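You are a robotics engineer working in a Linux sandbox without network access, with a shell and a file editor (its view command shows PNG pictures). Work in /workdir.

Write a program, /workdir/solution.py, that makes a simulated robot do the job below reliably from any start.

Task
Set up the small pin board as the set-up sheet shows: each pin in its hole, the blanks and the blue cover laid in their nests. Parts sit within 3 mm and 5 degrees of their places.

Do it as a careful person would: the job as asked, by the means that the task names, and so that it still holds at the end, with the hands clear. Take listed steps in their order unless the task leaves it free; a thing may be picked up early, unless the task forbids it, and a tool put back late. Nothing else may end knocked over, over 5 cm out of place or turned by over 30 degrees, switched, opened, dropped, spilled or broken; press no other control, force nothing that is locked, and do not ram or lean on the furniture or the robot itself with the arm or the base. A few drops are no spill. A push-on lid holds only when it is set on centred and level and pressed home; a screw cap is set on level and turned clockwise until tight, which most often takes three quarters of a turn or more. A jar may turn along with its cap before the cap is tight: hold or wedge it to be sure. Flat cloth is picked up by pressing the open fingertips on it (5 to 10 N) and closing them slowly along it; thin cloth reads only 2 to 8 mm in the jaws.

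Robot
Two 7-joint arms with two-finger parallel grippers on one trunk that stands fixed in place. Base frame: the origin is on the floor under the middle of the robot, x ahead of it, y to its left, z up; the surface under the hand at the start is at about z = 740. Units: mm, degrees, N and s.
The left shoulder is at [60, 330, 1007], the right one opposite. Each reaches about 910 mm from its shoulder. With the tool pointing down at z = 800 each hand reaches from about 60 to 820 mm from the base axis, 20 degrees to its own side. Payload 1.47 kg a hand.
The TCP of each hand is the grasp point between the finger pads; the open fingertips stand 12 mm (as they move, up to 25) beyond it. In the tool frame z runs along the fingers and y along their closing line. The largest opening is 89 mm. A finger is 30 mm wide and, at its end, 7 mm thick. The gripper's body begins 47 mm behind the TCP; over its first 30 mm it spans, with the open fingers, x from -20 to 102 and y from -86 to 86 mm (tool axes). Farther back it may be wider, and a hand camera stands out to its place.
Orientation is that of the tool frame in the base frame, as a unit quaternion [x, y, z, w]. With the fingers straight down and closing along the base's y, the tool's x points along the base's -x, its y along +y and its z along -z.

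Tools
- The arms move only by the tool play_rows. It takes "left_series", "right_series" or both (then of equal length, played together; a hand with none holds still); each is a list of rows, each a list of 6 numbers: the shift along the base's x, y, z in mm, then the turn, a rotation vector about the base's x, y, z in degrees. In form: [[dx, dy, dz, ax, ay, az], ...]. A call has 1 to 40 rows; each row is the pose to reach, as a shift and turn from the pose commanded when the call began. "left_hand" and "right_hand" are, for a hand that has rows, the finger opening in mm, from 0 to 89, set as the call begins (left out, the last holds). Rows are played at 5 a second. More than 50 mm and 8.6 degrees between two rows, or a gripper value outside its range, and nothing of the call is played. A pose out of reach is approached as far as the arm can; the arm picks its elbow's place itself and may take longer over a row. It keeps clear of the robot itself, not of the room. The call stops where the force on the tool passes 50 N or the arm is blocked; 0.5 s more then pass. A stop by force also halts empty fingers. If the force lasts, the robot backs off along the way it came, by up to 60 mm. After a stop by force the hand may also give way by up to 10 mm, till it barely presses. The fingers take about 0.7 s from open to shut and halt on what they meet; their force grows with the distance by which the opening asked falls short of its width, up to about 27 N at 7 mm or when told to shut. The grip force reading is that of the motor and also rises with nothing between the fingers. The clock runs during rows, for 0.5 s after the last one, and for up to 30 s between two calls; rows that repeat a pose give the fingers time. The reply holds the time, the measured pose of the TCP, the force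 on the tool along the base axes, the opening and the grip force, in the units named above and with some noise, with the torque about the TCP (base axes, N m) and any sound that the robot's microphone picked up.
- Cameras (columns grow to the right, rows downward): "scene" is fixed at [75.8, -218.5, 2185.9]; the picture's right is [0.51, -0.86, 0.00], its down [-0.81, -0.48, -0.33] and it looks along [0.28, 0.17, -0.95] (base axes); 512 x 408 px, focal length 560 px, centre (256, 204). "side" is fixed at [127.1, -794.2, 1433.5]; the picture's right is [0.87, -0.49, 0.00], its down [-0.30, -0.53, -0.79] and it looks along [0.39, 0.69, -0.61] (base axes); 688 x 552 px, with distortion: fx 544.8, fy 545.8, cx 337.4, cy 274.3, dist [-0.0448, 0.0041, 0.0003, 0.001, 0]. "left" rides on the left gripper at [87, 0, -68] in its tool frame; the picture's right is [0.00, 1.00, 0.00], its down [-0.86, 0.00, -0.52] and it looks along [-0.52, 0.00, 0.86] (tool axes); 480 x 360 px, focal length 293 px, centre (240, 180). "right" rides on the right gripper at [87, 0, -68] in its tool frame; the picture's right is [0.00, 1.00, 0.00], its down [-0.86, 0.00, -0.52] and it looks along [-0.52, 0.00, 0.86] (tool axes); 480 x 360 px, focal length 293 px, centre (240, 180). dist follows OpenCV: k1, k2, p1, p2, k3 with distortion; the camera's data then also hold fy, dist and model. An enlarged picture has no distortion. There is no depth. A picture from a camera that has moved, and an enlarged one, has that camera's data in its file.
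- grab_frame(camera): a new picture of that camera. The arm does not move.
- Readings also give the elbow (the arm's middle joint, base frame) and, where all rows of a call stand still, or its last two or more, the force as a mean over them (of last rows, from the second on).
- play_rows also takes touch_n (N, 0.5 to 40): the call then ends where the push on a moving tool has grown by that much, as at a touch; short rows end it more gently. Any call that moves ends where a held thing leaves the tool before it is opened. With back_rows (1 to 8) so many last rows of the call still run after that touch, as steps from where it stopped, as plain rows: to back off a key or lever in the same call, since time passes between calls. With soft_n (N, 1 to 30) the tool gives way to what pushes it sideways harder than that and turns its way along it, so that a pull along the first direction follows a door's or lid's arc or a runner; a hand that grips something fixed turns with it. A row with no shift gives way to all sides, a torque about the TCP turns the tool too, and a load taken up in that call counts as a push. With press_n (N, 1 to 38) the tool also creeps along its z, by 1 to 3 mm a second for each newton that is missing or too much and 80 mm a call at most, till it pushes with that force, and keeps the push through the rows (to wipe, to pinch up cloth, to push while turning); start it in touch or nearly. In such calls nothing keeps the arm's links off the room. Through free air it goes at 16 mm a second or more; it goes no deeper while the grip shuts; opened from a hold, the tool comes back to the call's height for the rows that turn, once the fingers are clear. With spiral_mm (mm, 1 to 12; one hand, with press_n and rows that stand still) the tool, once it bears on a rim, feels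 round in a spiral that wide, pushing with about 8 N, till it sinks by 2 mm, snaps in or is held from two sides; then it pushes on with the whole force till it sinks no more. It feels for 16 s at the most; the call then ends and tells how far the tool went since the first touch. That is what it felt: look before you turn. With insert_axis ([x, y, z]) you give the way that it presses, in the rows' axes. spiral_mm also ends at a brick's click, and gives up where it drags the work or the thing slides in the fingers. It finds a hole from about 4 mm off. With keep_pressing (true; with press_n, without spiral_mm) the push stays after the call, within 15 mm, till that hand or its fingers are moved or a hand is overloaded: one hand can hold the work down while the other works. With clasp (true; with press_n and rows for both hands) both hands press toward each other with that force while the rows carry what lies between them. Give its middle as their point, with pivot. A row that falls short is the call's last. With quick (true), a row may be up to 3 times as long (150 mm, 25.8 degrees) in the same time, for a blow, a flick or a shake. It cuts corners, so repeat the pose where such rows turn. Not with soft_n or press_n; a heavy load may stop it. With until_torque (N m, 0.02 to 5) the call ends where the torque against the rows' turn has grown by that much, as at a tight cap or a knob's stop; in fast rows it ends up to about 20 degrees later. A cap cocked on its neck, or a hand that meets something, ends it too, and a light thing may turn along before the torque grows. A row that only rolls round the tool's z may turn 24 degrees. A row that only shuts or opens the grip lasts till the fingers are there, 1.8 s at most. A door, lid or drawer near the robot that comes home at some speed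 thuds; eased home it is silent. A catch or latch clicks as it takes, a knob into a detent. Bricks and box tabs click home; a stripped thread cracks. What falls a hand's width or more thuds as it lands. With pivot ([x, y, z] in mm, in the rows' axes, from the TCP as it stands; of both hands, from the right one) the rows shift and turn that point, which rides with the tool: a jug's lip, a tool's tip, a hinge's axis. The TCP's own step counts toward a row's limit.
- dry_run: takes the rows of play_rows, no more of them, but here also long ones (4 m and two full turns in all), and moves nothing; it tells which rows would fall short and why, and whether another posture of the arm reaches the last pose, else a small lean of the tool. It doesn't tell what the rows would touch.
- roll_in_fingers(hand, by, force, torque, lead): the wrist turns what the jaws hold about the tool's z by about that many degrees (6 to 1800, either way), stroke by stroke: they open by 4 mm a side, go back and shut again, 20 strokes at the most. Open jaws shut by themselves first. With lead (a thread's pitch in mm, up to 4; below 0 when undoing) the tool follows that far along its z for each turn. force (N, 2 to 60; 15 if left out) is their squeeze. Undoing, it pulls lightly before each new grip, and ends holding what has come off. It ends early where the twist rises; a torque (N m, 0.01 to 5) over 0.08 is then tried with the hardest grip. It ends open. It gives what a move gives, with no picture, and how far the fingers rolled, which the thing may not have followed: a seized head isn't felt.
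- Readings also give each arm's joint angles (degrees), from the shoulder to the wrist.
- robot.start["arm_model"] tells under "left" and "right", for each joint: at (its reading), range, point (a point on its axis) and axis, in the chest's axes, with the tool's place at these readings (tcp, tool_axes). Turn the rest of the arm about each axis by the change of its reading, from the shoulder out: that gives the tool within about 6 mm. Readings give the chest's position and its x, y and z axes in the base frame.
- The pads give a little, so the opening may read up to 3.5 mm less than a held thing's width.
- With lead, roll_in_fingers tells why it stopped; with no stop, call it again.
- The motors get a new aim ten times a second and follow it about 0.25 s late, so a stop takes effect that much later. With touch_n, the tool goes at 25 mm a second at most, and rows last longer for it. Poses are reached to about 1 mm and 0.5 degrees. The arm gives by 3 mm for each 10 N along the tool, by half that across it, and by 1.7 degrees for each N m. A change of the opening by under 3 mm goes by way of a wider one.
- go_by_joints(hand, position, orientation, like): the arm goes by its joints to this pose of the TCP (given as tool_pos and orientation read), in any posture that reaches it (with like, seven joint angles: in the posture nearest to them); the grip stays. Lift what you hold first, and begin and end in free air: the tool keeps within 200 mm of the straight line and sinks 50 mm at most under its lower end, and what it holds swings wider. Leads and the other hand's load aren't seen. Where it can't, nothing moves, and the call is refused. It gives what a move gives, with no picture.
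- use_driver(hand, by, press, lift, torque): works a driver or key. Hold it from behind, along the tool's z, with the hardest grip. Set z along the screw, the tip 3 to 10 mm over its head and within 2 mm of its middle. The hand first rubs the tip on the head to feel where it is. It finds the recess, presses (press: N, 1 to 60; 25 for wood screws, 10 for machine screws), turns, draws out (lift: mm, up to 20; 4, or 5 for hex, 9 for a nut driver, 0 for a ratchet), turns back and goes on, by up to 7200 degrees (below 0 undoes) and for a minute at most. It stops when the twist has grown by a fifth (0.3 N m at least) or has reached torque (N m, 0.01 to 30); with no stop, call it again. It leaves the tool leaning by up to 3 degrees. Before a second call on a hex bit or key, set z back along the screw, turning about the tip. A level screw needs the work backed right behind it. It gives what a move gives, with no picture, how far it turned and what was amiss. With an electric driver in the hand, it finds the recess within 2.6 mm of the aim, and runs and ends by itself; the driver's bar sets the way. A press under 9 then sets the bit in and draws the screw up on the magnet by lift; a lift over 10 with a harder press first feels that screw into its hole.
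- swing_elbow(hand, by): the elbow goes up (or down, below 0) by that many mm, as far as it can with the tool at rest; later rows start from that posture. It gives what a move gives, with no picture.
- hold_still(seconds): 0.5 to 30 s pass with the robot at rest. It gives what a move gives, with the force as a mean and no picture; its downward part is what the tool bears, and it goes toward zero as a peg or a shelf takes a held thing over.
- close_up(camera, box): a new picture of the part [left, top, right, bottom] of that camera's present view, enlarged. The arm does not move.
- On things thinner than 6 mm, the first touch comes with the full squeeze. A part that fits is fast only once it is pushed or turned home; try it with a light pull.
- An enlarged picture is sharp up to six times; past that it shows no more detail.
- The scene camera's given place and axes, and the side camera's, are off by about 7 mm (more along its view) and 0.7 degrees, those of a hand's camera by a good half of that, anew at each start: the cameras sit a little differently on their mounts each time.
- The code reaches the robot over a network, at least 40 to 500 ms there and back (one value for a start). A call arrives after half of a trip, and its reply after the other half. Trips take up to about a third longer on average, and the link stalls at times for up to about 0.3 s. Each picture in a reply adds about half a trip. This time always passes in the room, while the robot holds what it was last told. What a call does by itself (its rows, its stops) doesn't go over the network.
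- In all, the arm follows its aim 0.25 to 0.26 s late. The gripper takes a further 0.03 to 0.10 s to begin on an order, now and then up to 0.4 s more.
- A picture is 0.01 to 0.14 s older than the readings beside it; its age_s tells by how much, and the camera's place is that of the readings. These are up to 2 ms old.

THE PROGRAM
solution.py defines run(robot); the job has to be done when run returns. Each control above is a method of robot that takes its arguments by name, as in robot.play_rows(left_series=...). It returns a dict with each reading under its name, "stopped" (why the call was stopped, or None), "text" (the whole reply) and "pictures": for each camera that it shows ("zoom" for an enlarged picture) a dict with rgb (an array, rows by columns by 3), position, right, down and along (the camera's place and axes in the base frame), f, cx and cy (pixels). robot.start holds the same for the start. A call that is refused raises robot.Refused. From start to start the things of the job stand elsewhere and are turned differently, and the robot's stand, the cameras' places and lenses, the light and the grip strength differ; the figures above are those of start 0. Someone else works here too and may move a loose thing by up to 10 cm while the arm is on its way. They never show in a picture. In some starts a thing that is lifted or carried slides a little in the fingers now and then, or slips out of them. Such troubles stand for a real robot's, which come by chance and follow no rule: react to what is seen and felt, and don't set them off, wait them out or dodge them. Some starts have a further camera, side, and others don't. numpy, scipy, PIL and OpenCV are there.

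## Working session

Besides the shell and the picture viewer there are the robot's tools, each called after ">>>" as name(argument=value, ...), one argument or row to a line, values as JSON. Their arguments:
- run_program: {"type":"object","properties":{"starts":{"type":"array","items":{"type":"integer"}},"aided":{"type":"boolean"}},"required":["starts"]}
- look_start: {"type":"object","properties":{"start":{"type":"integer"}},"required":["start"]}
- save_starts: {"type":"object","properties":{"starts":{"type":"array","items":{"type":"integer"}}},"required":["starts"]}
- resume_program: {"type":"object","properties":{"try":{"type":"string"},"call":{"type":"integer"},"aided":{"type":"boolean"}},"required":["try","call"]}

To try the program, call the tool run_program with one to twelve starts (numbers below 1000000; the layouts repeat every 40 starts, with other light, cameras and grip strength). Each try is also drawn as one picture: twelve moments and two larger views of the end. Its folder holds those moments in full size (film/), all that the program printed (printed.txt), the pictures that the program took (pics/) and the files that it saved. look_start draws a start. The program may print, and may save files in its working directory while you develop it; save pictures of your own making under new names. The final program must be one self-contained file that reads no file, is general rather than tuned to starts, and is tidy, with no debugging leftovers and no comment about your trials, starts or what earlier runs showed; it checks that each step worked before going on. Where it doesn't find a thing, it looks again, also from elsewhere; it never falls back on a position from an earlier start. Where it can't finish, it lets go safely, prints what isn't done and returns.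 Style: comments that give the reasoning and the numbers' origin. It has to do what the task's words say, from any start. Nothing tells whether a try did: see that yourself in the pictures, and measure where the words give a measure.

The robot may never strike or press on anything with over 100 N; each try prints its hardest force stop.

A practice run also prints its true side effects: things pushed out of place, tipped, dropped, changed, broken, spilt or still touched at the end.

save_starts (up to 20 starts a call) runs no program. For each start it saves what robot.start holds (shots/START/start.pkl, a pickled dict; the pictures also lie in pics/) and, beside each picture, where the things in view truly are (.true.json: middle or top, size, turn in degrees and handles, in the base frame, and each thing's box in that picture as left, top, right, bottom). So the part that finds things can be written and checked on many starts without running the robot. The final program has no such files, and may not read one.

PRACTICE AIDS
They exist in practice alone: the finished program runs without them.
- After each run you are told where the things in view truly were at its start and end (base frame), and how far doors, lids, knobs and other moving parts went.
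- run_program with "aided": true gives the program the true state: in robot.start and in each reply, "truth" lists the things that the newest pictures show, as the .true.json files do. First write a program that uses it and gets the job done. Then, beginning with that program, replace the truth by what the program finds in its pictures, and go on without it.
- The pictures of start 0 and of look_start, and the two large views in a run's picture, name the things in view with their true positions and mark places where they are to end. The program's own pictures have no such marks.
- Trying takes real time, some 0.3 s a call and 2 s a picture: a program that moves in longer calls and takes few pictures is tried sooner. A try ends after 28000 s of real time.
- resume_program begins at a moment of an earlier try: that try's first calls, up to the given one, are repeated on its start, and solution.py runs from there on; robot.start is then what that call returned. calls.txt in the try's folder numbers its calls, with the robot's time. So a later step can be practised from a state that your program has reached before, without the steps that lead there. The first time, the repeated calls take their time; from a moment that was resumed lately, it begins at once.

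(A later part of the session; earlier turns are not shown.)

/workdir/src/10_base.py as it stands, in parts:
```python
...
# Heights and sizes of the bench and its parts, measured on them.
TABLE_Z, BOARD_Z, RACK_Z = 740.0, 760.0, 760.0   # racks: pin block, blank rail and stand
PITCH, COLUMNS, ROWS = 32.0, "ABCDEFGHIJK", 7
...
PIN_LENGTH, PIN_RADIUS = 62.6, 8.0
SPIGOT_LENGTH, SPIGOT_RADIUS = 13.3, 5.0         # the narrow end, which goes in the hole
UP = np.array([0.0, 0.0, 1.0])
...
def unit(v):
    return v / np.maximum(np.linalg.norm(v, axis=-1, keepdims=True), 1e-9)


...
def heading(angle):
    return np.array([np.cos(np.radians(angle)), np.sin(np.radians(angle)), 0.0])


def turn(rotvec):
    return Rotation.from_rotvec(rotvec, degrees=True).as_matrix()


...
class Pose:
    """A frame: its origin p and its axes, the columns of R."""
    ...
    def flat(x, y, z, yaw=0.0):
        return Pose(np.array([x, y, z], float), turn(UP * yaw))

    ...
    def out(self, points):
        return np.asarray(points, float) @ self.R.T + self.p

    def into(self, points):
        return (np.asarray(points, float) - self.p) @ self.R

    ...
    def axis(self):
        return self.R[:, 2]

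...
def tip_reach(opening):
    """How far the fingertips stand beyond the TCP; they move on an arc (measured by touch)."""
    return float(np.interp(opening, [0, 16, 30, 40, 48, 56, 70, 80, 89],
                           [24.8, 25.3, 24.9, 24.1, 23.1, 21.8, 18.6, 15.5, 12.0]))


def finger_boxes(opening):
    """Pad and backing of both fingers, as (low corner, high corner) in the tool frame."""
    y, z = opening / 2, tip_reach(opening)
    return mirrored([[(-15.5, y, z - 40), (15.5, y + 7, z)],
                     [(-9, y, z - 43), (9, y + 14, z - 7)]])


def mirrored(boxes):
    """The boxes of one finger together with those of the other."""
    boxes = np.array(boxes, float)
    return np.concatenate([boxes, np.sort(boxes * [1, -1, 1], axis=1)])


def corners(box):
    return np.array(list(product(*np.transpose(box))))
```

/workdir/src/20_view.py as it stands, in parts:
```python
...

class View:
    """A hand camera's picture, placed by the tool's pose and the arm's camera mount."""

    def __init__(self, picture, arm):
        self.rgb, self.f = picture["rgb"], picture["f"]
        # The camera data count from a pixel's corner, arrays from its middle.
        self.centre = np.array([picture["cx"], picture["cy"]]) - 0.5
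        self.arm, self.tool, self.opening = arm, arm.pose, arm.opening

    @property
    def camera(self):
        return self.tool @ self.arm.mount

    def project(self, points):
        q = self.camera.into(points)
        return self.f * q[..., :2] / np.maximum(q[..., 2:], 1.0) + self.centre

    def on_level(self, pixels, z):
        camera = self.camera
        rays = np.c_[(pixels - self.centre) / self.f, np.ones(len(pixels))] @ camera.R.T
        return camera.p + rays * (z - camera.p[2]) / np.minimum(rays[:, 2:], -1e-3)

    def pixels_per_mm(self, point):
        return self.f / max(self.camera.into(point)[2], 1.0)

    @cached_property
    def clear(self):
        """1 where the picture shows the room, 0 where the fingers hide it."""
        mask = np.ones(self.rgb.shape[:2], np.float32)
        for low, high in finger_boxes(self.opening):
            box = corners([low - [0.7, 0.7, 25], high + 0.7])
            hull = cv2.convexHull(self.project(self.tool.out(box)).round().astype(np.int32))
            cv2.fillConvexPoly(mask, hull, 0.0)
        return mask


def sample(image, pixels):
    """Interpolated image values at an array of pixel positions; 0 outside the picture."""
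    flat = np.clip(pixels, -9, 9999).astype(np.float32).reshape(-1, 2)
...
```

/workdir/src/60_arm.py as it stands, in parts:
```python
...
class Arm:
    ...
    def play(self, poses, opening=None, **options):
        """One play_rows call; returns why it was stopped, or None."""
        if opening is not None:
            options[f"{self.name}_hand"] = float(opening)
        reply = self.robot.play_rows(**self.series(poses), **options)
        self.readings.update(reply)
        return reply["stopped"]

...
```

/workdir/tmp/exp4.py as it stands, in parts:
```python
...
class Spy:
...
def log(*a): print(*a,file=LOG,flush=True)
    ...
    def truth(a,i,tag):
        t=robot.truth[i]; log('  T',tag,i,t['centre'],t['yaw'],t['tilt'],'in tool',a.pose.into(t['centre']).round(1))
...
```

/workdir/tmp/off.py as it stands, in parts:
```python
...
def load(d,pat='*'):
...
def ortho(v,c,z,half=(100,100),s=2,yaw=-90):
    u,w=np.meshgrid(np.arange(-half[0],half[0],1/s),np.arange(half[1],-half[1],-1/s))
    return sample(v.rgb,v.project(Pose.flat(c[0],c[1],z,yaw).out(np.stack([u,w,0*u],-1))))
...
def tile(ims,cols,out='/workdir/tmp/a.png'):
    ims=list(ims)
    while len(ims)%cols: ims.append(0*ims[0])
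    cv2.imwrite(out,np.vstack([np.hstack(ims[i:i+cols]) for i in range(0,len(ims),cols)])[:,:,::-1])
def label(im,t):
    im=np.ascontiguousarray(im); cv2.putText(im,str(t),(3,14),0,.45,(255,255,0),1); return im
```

View /workdir/tmp/a.png

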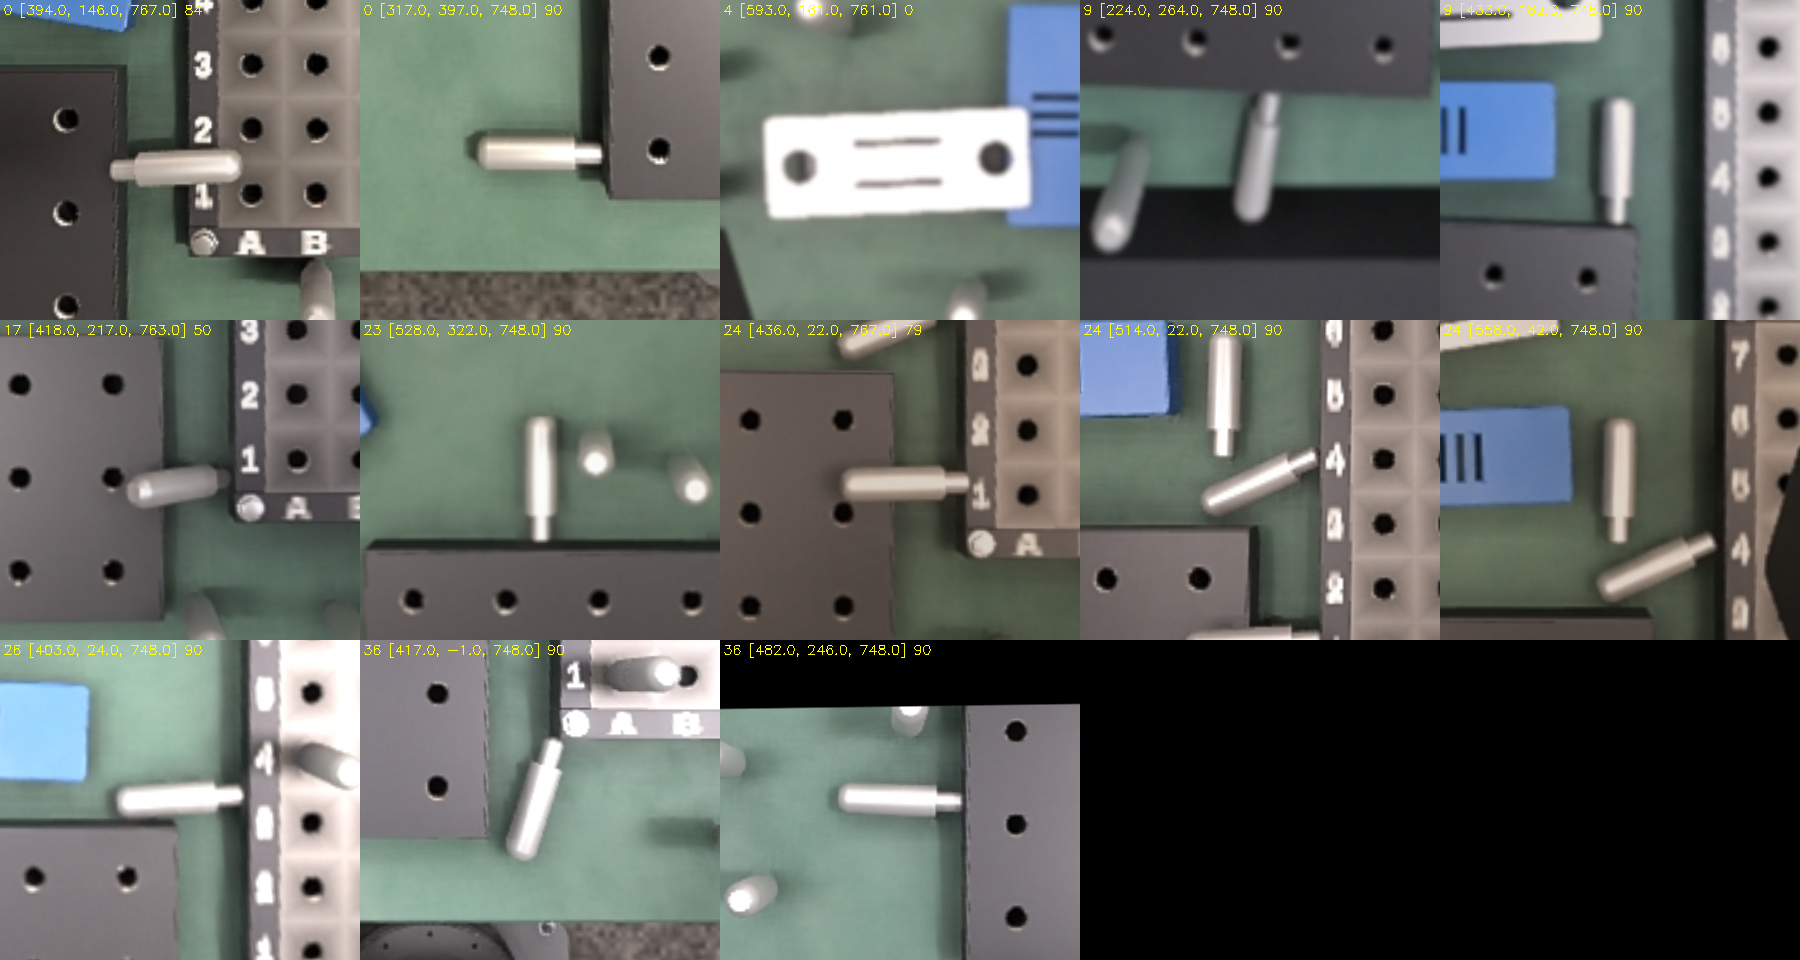

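```bash
cd /workdir
python3 - <<'E'
exec(open('/workdir/tmp/off.py').read())
def grid(im,half,s,st=10):
    im=np.ascontiguousarray(im)
    for k in range(-half[0]//st*st,half[0],st):
        x=int((k+half[0])*s); im[:,x if x>=0 else 0]=im[:,x if x>=0 else 0]*.6+np.array([100,60,0]); cv2.putText(im,str(k),(x-6,im.shape[0]-3),0,.33,(255,255,0))
    for k in range(-half[1]//st*st+st,half[1],st):
        y=int((half[1]-k)*s); im[y]=im[y]*.6+np.array([100,60,0]); cv2.putText(im,str(k),(0,y),0,.33,(255,255,0))
    return im
ims=[]
V=load('runs/008_start0'); S=[v for k,v in V.items() if k[0]=='v']
for i in (11,13,15):
    v=V[f'pre{i}']; t=v.truth[i]; ims.append(grid(ortho(v,t['centre'],762,(72,36),5,t['yaw']),(72,36),5))
c=[478,228]
for v in (S[11],S[16]): ims.append(grid(ortho(v,c,756,(72,36),5,-101),(72,36),5)); print(v.camera.p)
v=S[15]; ims.append(grid(ortho(v,c,756,(72,36),5,-101),(72,36),5)); print(v.camera.p)
ims.append(grid(ortho(S[16],[365,270],760,(180,90),2),(180,90),2,20))
ims.append(grid(ortho(V['v10'],[394,146],767,(36,18),10,-90+5),(36,18),10,5))
tile(ims,2)
E
```

```text
[ 472.6    81.85 1104.14]
[ 472.23  248.77 1104.49]
[ 489.65  421.65 1109.44]
```

View /workdir/tmp/a.png

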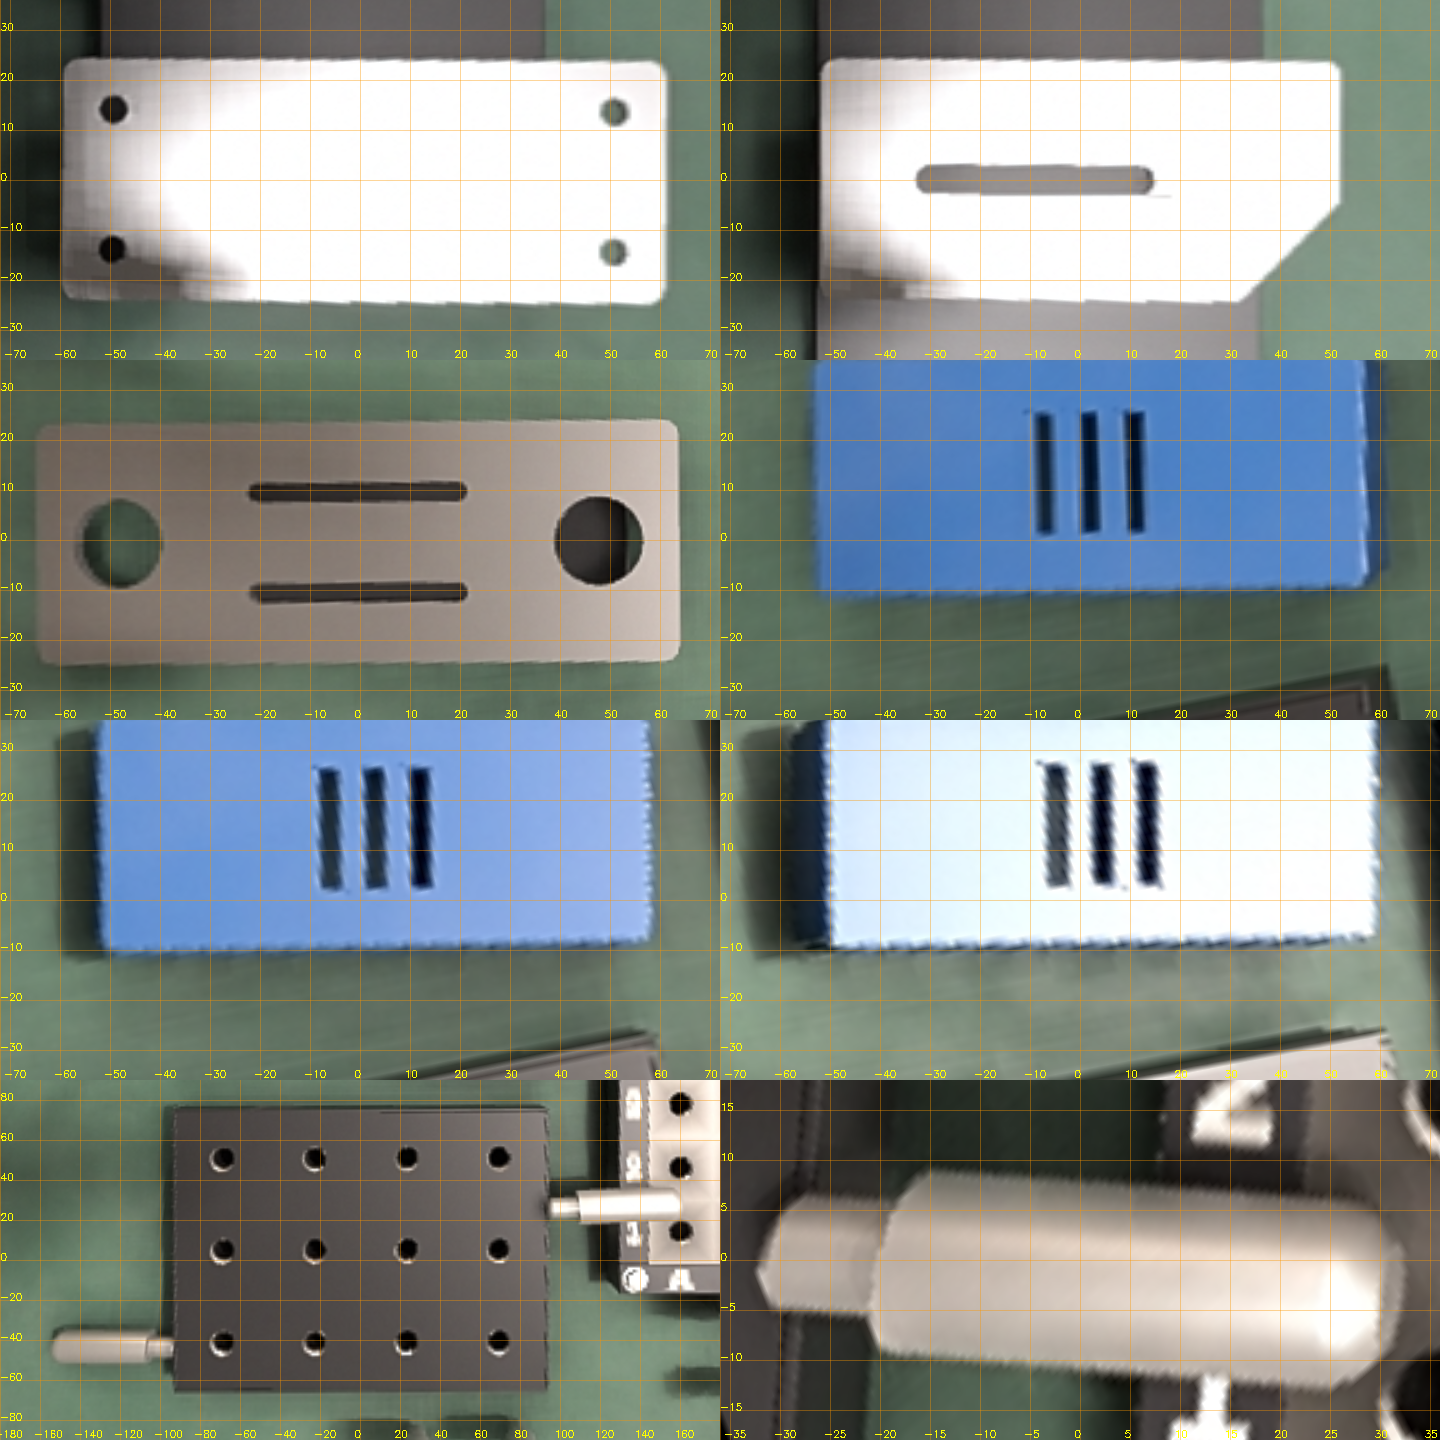

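```bash
cd /workdir
python3 - <<'E'
import pickle,numpy as np,cv2
d=pickle.load(open('/workdir/shots/0/start.pkl','rb'))['pictures']
def ray(c,uv):
    p=d[c]; q=(np.array(uv,float)-[p['cx'],p['cy']])/p['f']
    if 'dist' in p: q=q/(1+p['dist'][0]*q@q)
    v=p['right']*q[0]+p['down']*q[1]+p['along']; return p['position'],v/np.linalg.norm(v)
def tri(a,b):
    A=0;B=0
    for o,v in (ray('side',a),ray('scene',b)): M=np.eye(3)-np.outer(v,v); A=A+M; B=B+M@o
    return np.linalg.solve(A,B).round()
print('card TL',tri((497,131),(372,52)),'BL',tri((416,264),(323,145)),'BR',tri((533,391),(451,234)))
print('sheet TR',tri((467,120),(343,43)),'BR',tri((407,249),(311,140)),'BL',tri((299,180),(175,88)))
E
cat >> src/20_view.py <<'E'
def contrast_colours(rgb):
    """Brightness and two colour differences. Grey steel can be as bright as the green mat,
    so colour has to count toward an edge."""
    mix = np.float32([[0.33, 0.34, 0.33], [-1.2, 1.2, 0.0], [0.0, -0.7, 0.7]])
    return cv2.GaussianBlur(cv2.transform(rgb.astype(np.float32), mix), None, 0.7)


def ramp(value, zero, one):
    return np.clip((value - zero) / (one - zero), 0, 1)


def material_map(rgb):
    """For each pixel, from 0 to 1, how well it passes for each of MATERIALS.

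    Only colour ratios and loose limits on brightness are used, as exposure and cast vary.
    """
    r, g, b = cv2.split(cv2.GaussianBlur(rgb.astype(np.float32), None, 0.8) + 8)
    green, blue, light = np.log(g * g / (r * b)) / 2, np.log(b / r), (r + g + b) / 3
    neutral = ramp(green, 0.14, 0.06) * ramp(blue, 0.35, 0.2)    # the mat's green is about 0.2
    glare = ramp(light, 200, 240)
    return cv2.merge([neutral * ramp(light, 45, 80), np.maximum(ramp(blue, 0.15, 0.35), glare / 2),
                      neutral, neutral * ramp(light, 120, 165)])


E
python3 - <<'E'
s=open('/workdir/src/20_view.py').read()
s=s.replace('''class View:
''','''MATERIALS = ("steel", "blue", "black", "paper")
FAINT_EDGE = 4.0        # grey levels per pixel; about the grain of the cameras


class View:
''')
s=s.replace('''    @cached_property
    def clear(self):''','''    @cached_property
    def colours(self):
        return contrast_colours(self.rgb)

    @cached_property
    def materials(self):
        return material_map(self.rgb)

    def shows(self, points):
        return sample(self.clear, self.project(points)) > 0.99

    @cached_property
    def clear(self):''')
s=s.replace('''        for low, high in finger_boxes(self.opening):
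            box = corners([low - [0.7, 0.7, 25], high + 0.7])
''','''        for low, high in finger_boxes(self.opening):
            box = corners([low - 0.5, high + 0.5])
''')
open('/workdir/src/20_view.py','w').write(s)
s=open('/workdir/src/10_base.py').read()
s=s.replace('''    """Pad and backing of both fingers, as (low corner, high corner) in the tool frame."""
    y, z = opening / 2, tip_reach(opening)
    return mirrored([[(-15.5, y, z - 40), (15.5, y + 7, z)],
                     [(-9, y, z - 43), (9, y + 14, z - 7)]])


def mirrored(boxes):
    """The boxes of one finger together with those of the other."""
    boxes = np.array(boxes, float)
    return np.concatenate([boxes, np.sort(boxes * [1, -1, 1], axis=1)])
''','''    """Both fingers as boxes (low corner, high corner) in the tool frame, from their outline."""
    y, z = opening / 2, tip_reach(opening)
    one = np.array([[(-15.3, y, z - 40), (15.3, y + 7, z)],               # pad
                    [(-9, y, z - 43), (9, y + 14, z - 7)],                # its backing
                    [(-14, y + 3, z - 70), (14, y + 24, z - 40)],         # knuckle
                    [(-14, y + 24, z - 75), (14, y + 38, z - 50)],        # links, which flare out
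                    [(-10, y + 38, z - 90), (10, y + 52, z - 58)]])
    return np.concatenate([one, np.sort(one * [1, -1, 1], axis=1)])
''')
open('/workdir/src/10_base.py','w').write(s)
E
cat > src/40_shapes.py <<'E'
# ---------------------------------------------------------------------------
# Shapes of the things, from measuring them
# ---------------------------------------------------------------------------

def trace(line, step):
    """Evenly spread points on a chain of straight pieces, and its direction at each."""
    line = np.asarray(line, float)
    run = np.r_[0, np.cumsum(np.linalg.norm(np.diff(line, axis=0), axis=1))]
    at = np.linspace(0, run[-1], max(int(run[-1] / step), 8) + 1)
    ends = np.column_stack([np.interp(at, run, column) for column in line.T])
    return (ends[1:] + ends[:-1]) / 2, unit(np.diff(ends, axis=0))


def joined(traces):
    return tuple(np.concatenate(each) for each in zip(*traces))


def rounded(length, width, radius, x=0.0, y=0.0):
    """A closed rectangle with round corners; slots and circles are its limiting cases."""
    ring = [[x, y, 0] + np.sign(heading(quarter + 45)) * [length / 2 - radius, width / 2 - radius, 0]
            + radius * heading(quarter + angle)
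            for quarter in range(0, 360, 90) for angle in range(0, 91, 10)]
    return np.array(ring + ring[:1])


def lattice(length, width, step, z=0.0):
    xs, ys = (np.linspace(-side / 2, side / 2, int(side / step) + 2) for side in (length, width))
    return np.array(list(product(xs, ys, [z])))


class Plate:
    """A flat thing. Its frame is in the middle of its top face, with x along its length."""

    def __init__(self, name, size, material, cutouts=(), rim=None, symmetry=180):
        self.name, self.material, self.symmetry = name, MATERIALS.index(material), symmetry
        self.length, self.width, self.height = size
        rim = rounded(self.length, self.width, 3) if rim is None else rim
        self.outline = joined(trace(line, 2.5) for line in (rim, *cutouts))
        self.skin = lattice(self.length - 12, self.width - 12, 12)
        self.radius = np.hypot(self.length, self.width) / 2

    def edges(self, eye):
        return self.outline


class Pin:
    """A nest pin. Its frame is in its middle, with z from the spigot to the head."""

    name, material, symmetry = "pin", MATERIALS.index("steel"), 360
    width, radius = 2 * PIN_RADIUS, PIN_LENGTH / 2
    top, shoulder, tip = PIN_LENGTH / 2, SPIGOT_LENGTH - PIN_LENGTH / 2, -PIN_LENGTH / 2
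    # Profiles as (radius, z) from the bottom up.
    spigot = [(0, tip), (SPIGOT_RADIUS - 1, tip), (SPIGOT_RADIUS, tip + 1), (SPIGOT_RADIUS, shoulder)]
    body = [(0, shoulder), (PIN_RADIUS, shoulder), (PIN_RADIUS, top - 6), (7.2, top - 2.4), (5.0, top), (0, top)]
    skin = np.outer(np.linspace(shoulder + 4, top - 4, 9), UP)

    def edges(self, eye):
        """The outline as seen from eye: where the turned surface faces away from it."""
        def outline(profile):
            """The faces of the profile turn away at some angle round the axis; arcs link these."""
            line = []
            for (r0, z0), (r1, z1) in zip(profile, profile[1:]):
                cosine = (r0 + (r1 - r0) / max(z1 - z0, 1e-6) * (eye[2] - z0)) / (np.hypot(*eye[:2]) + 1e-6)
                angle = np.arccos(np.clip(cosine, -1, 1))
                line += [(r0, a, z0) for a in np.linspace(line[-1][1] if line else angle, angle, 7) if r0]
                line += [(r1, angle, z1)] if r1 else []
            r, a, z = np.transpose(line)
            toward = np.arctan2(eye[1], eye[0])
            return joined(trace(np.c_[r * np.cos(toward + side * a), r * np.sin(toward + side * a), z], 1.8)
                          for side in (1, -1))

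        points, directions = joined([outline(self.spigot), outline(self.body)])
        # Pieces in the plane through eye and axis only link arcs; the body may hide the spigot.
        across = unit(np.cross(UP, eye))
        shown = (np.abs(points @ across) > 1.0) | (np.abs(directions @ across) > 0.9)
        if eye[2] > self.shoulder + 1:
            rays = eye - points
            passing = points + rays * (self.shoulder - points[:, 2:]) / np.maximum(rays[:, 2:], 1.0)
            shown &= (points[:, 2] > self.shoulder - 0.01) | (np.hypot(*passing.T[:2]) > PIN_RADIUS)
        return points[shown], directions[shown]


PIN = Pin()
STRIP = Plate("strip blank", (120, 48, 2), "steel",
              [rounded(5.8, 5.8, 2.9, x, y) for x in (-50, 50) for y in (-14, 14)])
NOTCHED = Plate("notched blank", (104, 48, 2), "steel", [rounded(48, 6, 3, -9)], symmetry=360,
                rim=np.r_[rounded(104, 48, 3)[:30], [[32, -24, 0], [52, -4, 0], [52, 21, 0]]])
PIERCED = Plate("pierced blank", (128, 48, 2), "steel",
                [rounded(17.6, 17.6, 8.8, x) for x in (-48, 48)] + [rounded(44, 4, 2, 0, y) for y in (-10, 10)])
COVER = Plate("blue cover", (110, 48, 18), "blue", [rounded(4, 24, 0.5, x) for x in (-9, 0, 9)])
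BLOCK = Plate("pin block", (186, 140, 20), "black",
              [rounded(11, 11, 5.5, x, y) for x in (-69, -23, 23, 69) for y in (-46, 0, 46)])


def upright_pin(x, y, foot_z):
    return Pose.flat(x, y, foot_z - PIN.tip)


E
cat > src/50_find.py <<'E'
# ---------------------------------------------------------------------------
# Finding things: a coarse search in plan view, then a fit of the outline
# ---------------------------------------------------------------------------

# How far a fit may stray from its first guess: mm along x, y, z, then degrees about them.
FREE = (10, 10, 10, 20, 20, 20)
LEVEL = (10, 10, 0, 0, 0, 20)


def seen_edges(view, shape, pose, floor):
    """The outline points that a view shows, with the directions along and across the edge."""
    eye = view.camera.p
    points, along = shape.edges(pose.into(eye))
    points, along = pose.out(points), along @ pose.R.T
    rays = unit(points - eye)
    across = np.cross(along, rays)
    share = np.linalg.norm(across, axis=1)       # a foreshortened piece counts for less
    keep = view.shows(points) & (points[:, 2] > floor)
    return points[keep], unit(np.cross(rays, across))[keep], unit(across)[keep], share[keep]


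def fit(views, shape, pose, play=FREE, axes=np.eye(3), spans=(4, 3, 2, 1.5, 1), floor=-np.inf):
    """Move a shape's pose until its outline lies on the edges in the views.

    play is counted along and about the given axes. spans are the distances to look for an edge
    in each round. Parts of the shape below floor are hidden.
    """
    freedom = np.kron(np.eye(2), axes) * np.r_[play[:3], np.radians(play[3:])]
    used = np.zeros(6)
    for span in spans:
        rows, gaps, weights = [], [], []
        for view in views:
            points, along, across, share = seen_edges(view, shape, pose, floor)
            if len(points) < 8:
                continue
            pixel = 1 / view.pixels_per_mm(pose.p)
            steps = np.linspace(-1, 1, 25) * max(span, 1.8 * pixel)
            comb = (points[:, None, None] + steps[:, None, None] * across[:, None, None]
                    + np.array([-0.5, 0.5])[:, None] * along[:, None, None])
            profile = sample(view.colours, view.project(comb)).mean(axis=2)
            slope = np.linalg.norm(np.gradient(profile, steps / pixel, axis=1), axis=2)
            slope *= view.shows(comb[:, :, 0])
            # Take the crest that is strongest, with a preference for near ones.
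            before, here, after = slope[:, :-2], slope[:, 1:-1], slope[:, 2:]
            merit = (np.sqrt(here) * (here >= before) * (here >= after) * (before * after > 0)
                     * np.exp(-(steps[1:-1] / steps[-1]) ** 2))
            best = np.arange(len(points)), merit.argmax(axis=1)
            nudge = (after - before)[best] / np.maximum(2 * (2 * here - before - after)[best], 1e-6)
            gaps.append(steps[1:-1][best[1]] + np.clip(nudge, -1, 1) * (steps[1] - steps[0]))
            strength = merit[best] ** 4 / (merit[best] ** 4 + FAINT_EDGE ** 2)
            weights.append(share * strength / (0.3 + pixel) ** 2)
            rows.append(np.c_[across, np.cross(points - pose.p, across)] @ freedom)
        if not rows:
            break
        rows, gaps, weights = (np.concatenate(each) for each in (rows, gaps, weights))
        step = np.zeros(6)
        for outlier in span * np.array([1.0, 0.5, 0.3, 0.25]):
            trusted = rows.T * weights / (1 + ((gaps - rows @ step) / outlier) ** 2) ** 2
            step = np.linalg.solve(trusted @ rows + np.eye(6), trusted @ gaps - used)
        used += step
        change = freedom @ step
        pose = Pose(pose.p + change[:3], turn(np.degrees(change[3:])) @ pose.R)
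    return pose


def likeness(views, shape, pose, floor=-np.inf):
    """From 0 to 1: how much of the outline lies on edges, round a surface of the right colour."""
    total = weight = 0.0
    for view in views:
        points, along, across, share = seen_edges(view, shape, pose, floor)
        skin = pose.out(shape.skin)
        skin = skin[view.shows(skin)]
        if len(points) < 8 or len(skin) < 3:
            continue
        pixel = max(1 / view.pixels_per_mm(pose.p), 0.4)

        def contrast(direction, at):
            one, other = (sample(view.colours, view.project(at + s * pixel * direction)) for s in (1, -1))
            return np.sum((one - other) ** 2, axis=1) / 4

        on, beside = contrast(across, points), contrast(along, points)
        # Shading runs along a pin too: the edge must also stand out from one of its sides.
        beside += np.minimum(*(contrast(across, points + s * pixel * across) for s in (2.5, -2.5)))
        edge = np.average(on / (on + 2 * beside + FAINT_EDGE ** 2), weights=share)
        colour = sample(view.materials, view.project(skin))[:, shape.material].mean()
        total += share.sum() * edge * colour
        weight += share.sum()
    return total / weight if weight else 0.0


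class PlanView:
    """The views laid over each other on one level. Only what is at that height lines up."""

    CELL = 1.5      # mm; about a pixel of the pictures taken from high up

    def __init__(self, views, region, z):
        self.low, self.z = np.array(region[0], float), z
        size = tuple(((region[1] - self.low) / self.CELL).astype(int))
        to_base = np.array([[self.CELL, 0, self.low[0]], [0, self.CELL, self.low[1]], [0, 0, z]])
        layers, count = np.zeros((*size[::-1], 2 + len(MATERIALS)), np.float32), np.zeros(size[::-1], np.float32)
        xs, ys = (self.low[i] + self.CELL * np.arange(size[i]) for i in (0, 1))
        for view in views:
            camera = view.camera
            lens = np.array([[view.f, 0, view.centre[0]], [0, view.f, view.centre[1]], [0, 0, 1]])
            mapping = lens @ camera.R.T @ (to_base - np.outer(camera.p, UP))

            def lay(image):
                return cv2.warpPerspective(image, mapping, size, flags=cv2.INTER_LINEAR | cv2.WARP_INVERSE_MAP)

            steep = np.hypot(xs - camera.p[0], ys[:, None] - camera.p[1]) < 1.2 * (camera.p[2] - z)
            shown = (cv2.erode(lay(view.clear), np.ones((5, 5))) > 0.99) & steep
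            if not shown.any():
                continue
            sharpness = self.CELL * view.f / (camera.p[2] - z)
            colours = lay(cv2.GaussianBlur(view.colours, None, 0.4 * sharpness))
            dx, dy = (cv2.Sobel(colours, -1, *order, scale=1 / 8)[shown] for order in ((1, 0), (0, 1)))
            xx, yy, xy = (dx * dx).sum(axis=1), (dy * dy).sum(axis=1), (dx * dy).sum(axis=1)
            # With its angle doubled, an edge reads the same whichever side is the brighter.
            edges = np.c_[xx - yy, 2 * xy] / (xx + yy + FAINT_EDGE ** 2)[:, None]
            layers[shown] += np.c_[edges, lay(view.materials)[shown]]
            count += shown
        self.layers = cv2.split(layers / (count[..., None] + 0.2))

    def spread(self, layer, points, values):
        """For each cell, the mean of a layer times values over the points laid round that cell."""
        cells = (points[:, :2] / self.CELL).round().astype(int)
        half = np.abs(cells).max(axis=0)
        kernel = np.zeros(2 * half[::-1] + 1, np.float32)
        np.add.at(kernel, tuple((cells + half).T[::-1]), values / len(points))
        return cv2.filter2D(self.layers[layer], -1, kernel, borderType=cv2.BORDER_CONSTANT)

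    def match(self, outline, skin, material, yaws, count, bare=None):
        """The best places for a flat pattern, best first, as (score, pose).

        skin are points that show the material, bare points that must not.
        """
        best, best_yaw = np.zeros_like(self.layers[0]), np.zeros_like(self.layers[0])
        for yaw in yaws:
            axes = turn(UP * yaw).T
            points, (x, y, _) = outline[0] @ axes, (outline[1] @ axes).T
            score = self.spread(0, points, y * y - x * x) + self.spread(1, points, -2 * x * y)
            score *= self.spread(2 + material, skin @ axes, 1.0) ** 2
            if bare is not None:
                score *= 1 - self.spread(2 + material, bare @ axes, 1.0)
            best_yaw[score > best] = yaw
            best = np.maximum(best, score)
        peaks = np.argwhere((best == maximum_filter(best, 9)) & (best > 0.08))
        peaks = sorted(map(tuple, peaks), key=lambda cell: -best[cell])[:count]
        return [(float(best[cell]), Pose.flat(*self.low + self.CELL * np.array(cell[::-1]), self.z, best_yaw[cell]))
                for cell in peaks]


E
cat > tmp/t1.py <<'E'
exec(open('/workdir/tmp/off.py').read())
def draw(v,shape,pose,half=None,size=300,col=(255,0,0)):
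    c=v.project(pose.p); r=(half or shape.radius+8)*v.pixels_per_mm(pose.p); s=size/2/r
    M=np.array([[s,0,size/2-s*c[0]],[0,s,size/2-s*c[1]]]); im=cv2.warpAffine(v.rgb,M,(size,size),flags=cv2.INTER_CUBIC)
    for p in v.project(seen_edges(v,shape,pose,0)[0]): 
        q=(M@np.r_[p,1]).round().astype(int)
        if (q>=0).all() and (q<size).all(): im[q[1],q[0]]=col; cv2.circle(im,tuple(q),1,col,-1) if size>400 else 0
    return im
if __name__=='__main__':
  ims=[];E={'pre':[],'held':[],'post':[]}
  for s in (0,4,9,17,23,24,26,36):
    V=load(f'runs/008_start{s}')
    for k,v in V.items():
        kind=k.rstrip('0123456789')
        if kind in E and int(k[len(kind):])<11:
            t=v.truth[int(k[len(kind):])]
            if t['tilt']>3: continue
            c=np.array(t['centre']); z={771:771.3,778:778}.get(c[2],c[2])
            p0=Pose.flat(c[0]+1,c[1]-1*(kind!='held'),z)
            fl=759.5 if c[2]==778 else 0
            if kind=='held':
                q=v.tool.into(c)*[1,0,1]; p0=Pose(v.tool.out(q),v.tool.R@np.diag([1,-1,-1.]))
                p=fit([v],PIN,p0,(3,1,3,0,3,0),v.tool.R)
            else: p=fit([v],PIN,p0,LEVEL,floor=fl)
            E[kind].append(np.r_[(p.p-[c[0],c[1],z])@v.tool.R,p.axis@v.tool.R[:,0]*57,likeness([v],PIN,p,fl)])
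            if len(E[kind]) in (2,12,30): ims.append(label(draw(v,PIN,p,32,480),f'{s} {k}'))
  for k,e in E.items(): print(k,np.mean(e,0),np.std(e,0),np.min(e,0),np.max(e,0))
  tile(ims[:8],4)
E
python3 tmp/t1.py
```

```text
card TL [920. -51. 991.] BL [768. -30. 700.] BR [ 691. -452.  747.]
sheet TR [906.  24. 991.] BR [759.   3. 722.] BL [705. 440. 709.]
pre [-0.88  0.1   0.   -0.04  0.75] [0.44 0.34 0.   0.16 0.1 ] [-1.95 -0.66 -0.01 -0.4   0.53] [-0.06  0.94  0.01  0.4   0.91]
held [-0.78 -0.02 -0.15 -0.16  0.71] [0.33 0.35 0.43 0.38 0.1 ] [-1.56 -0.64 -1.24 -1.95  0.5 ] [-0.18  0.63  0.68  0.35  0.87]
post [-0.48 -0.24 -0.    0.06  0.8 ] [0.38 0.35 0.   0.18 0.1 ] [-1.56 -0.93 -0.01 -0.32  0.56] [0.15 0.67 0.   0.4  0.95]
```

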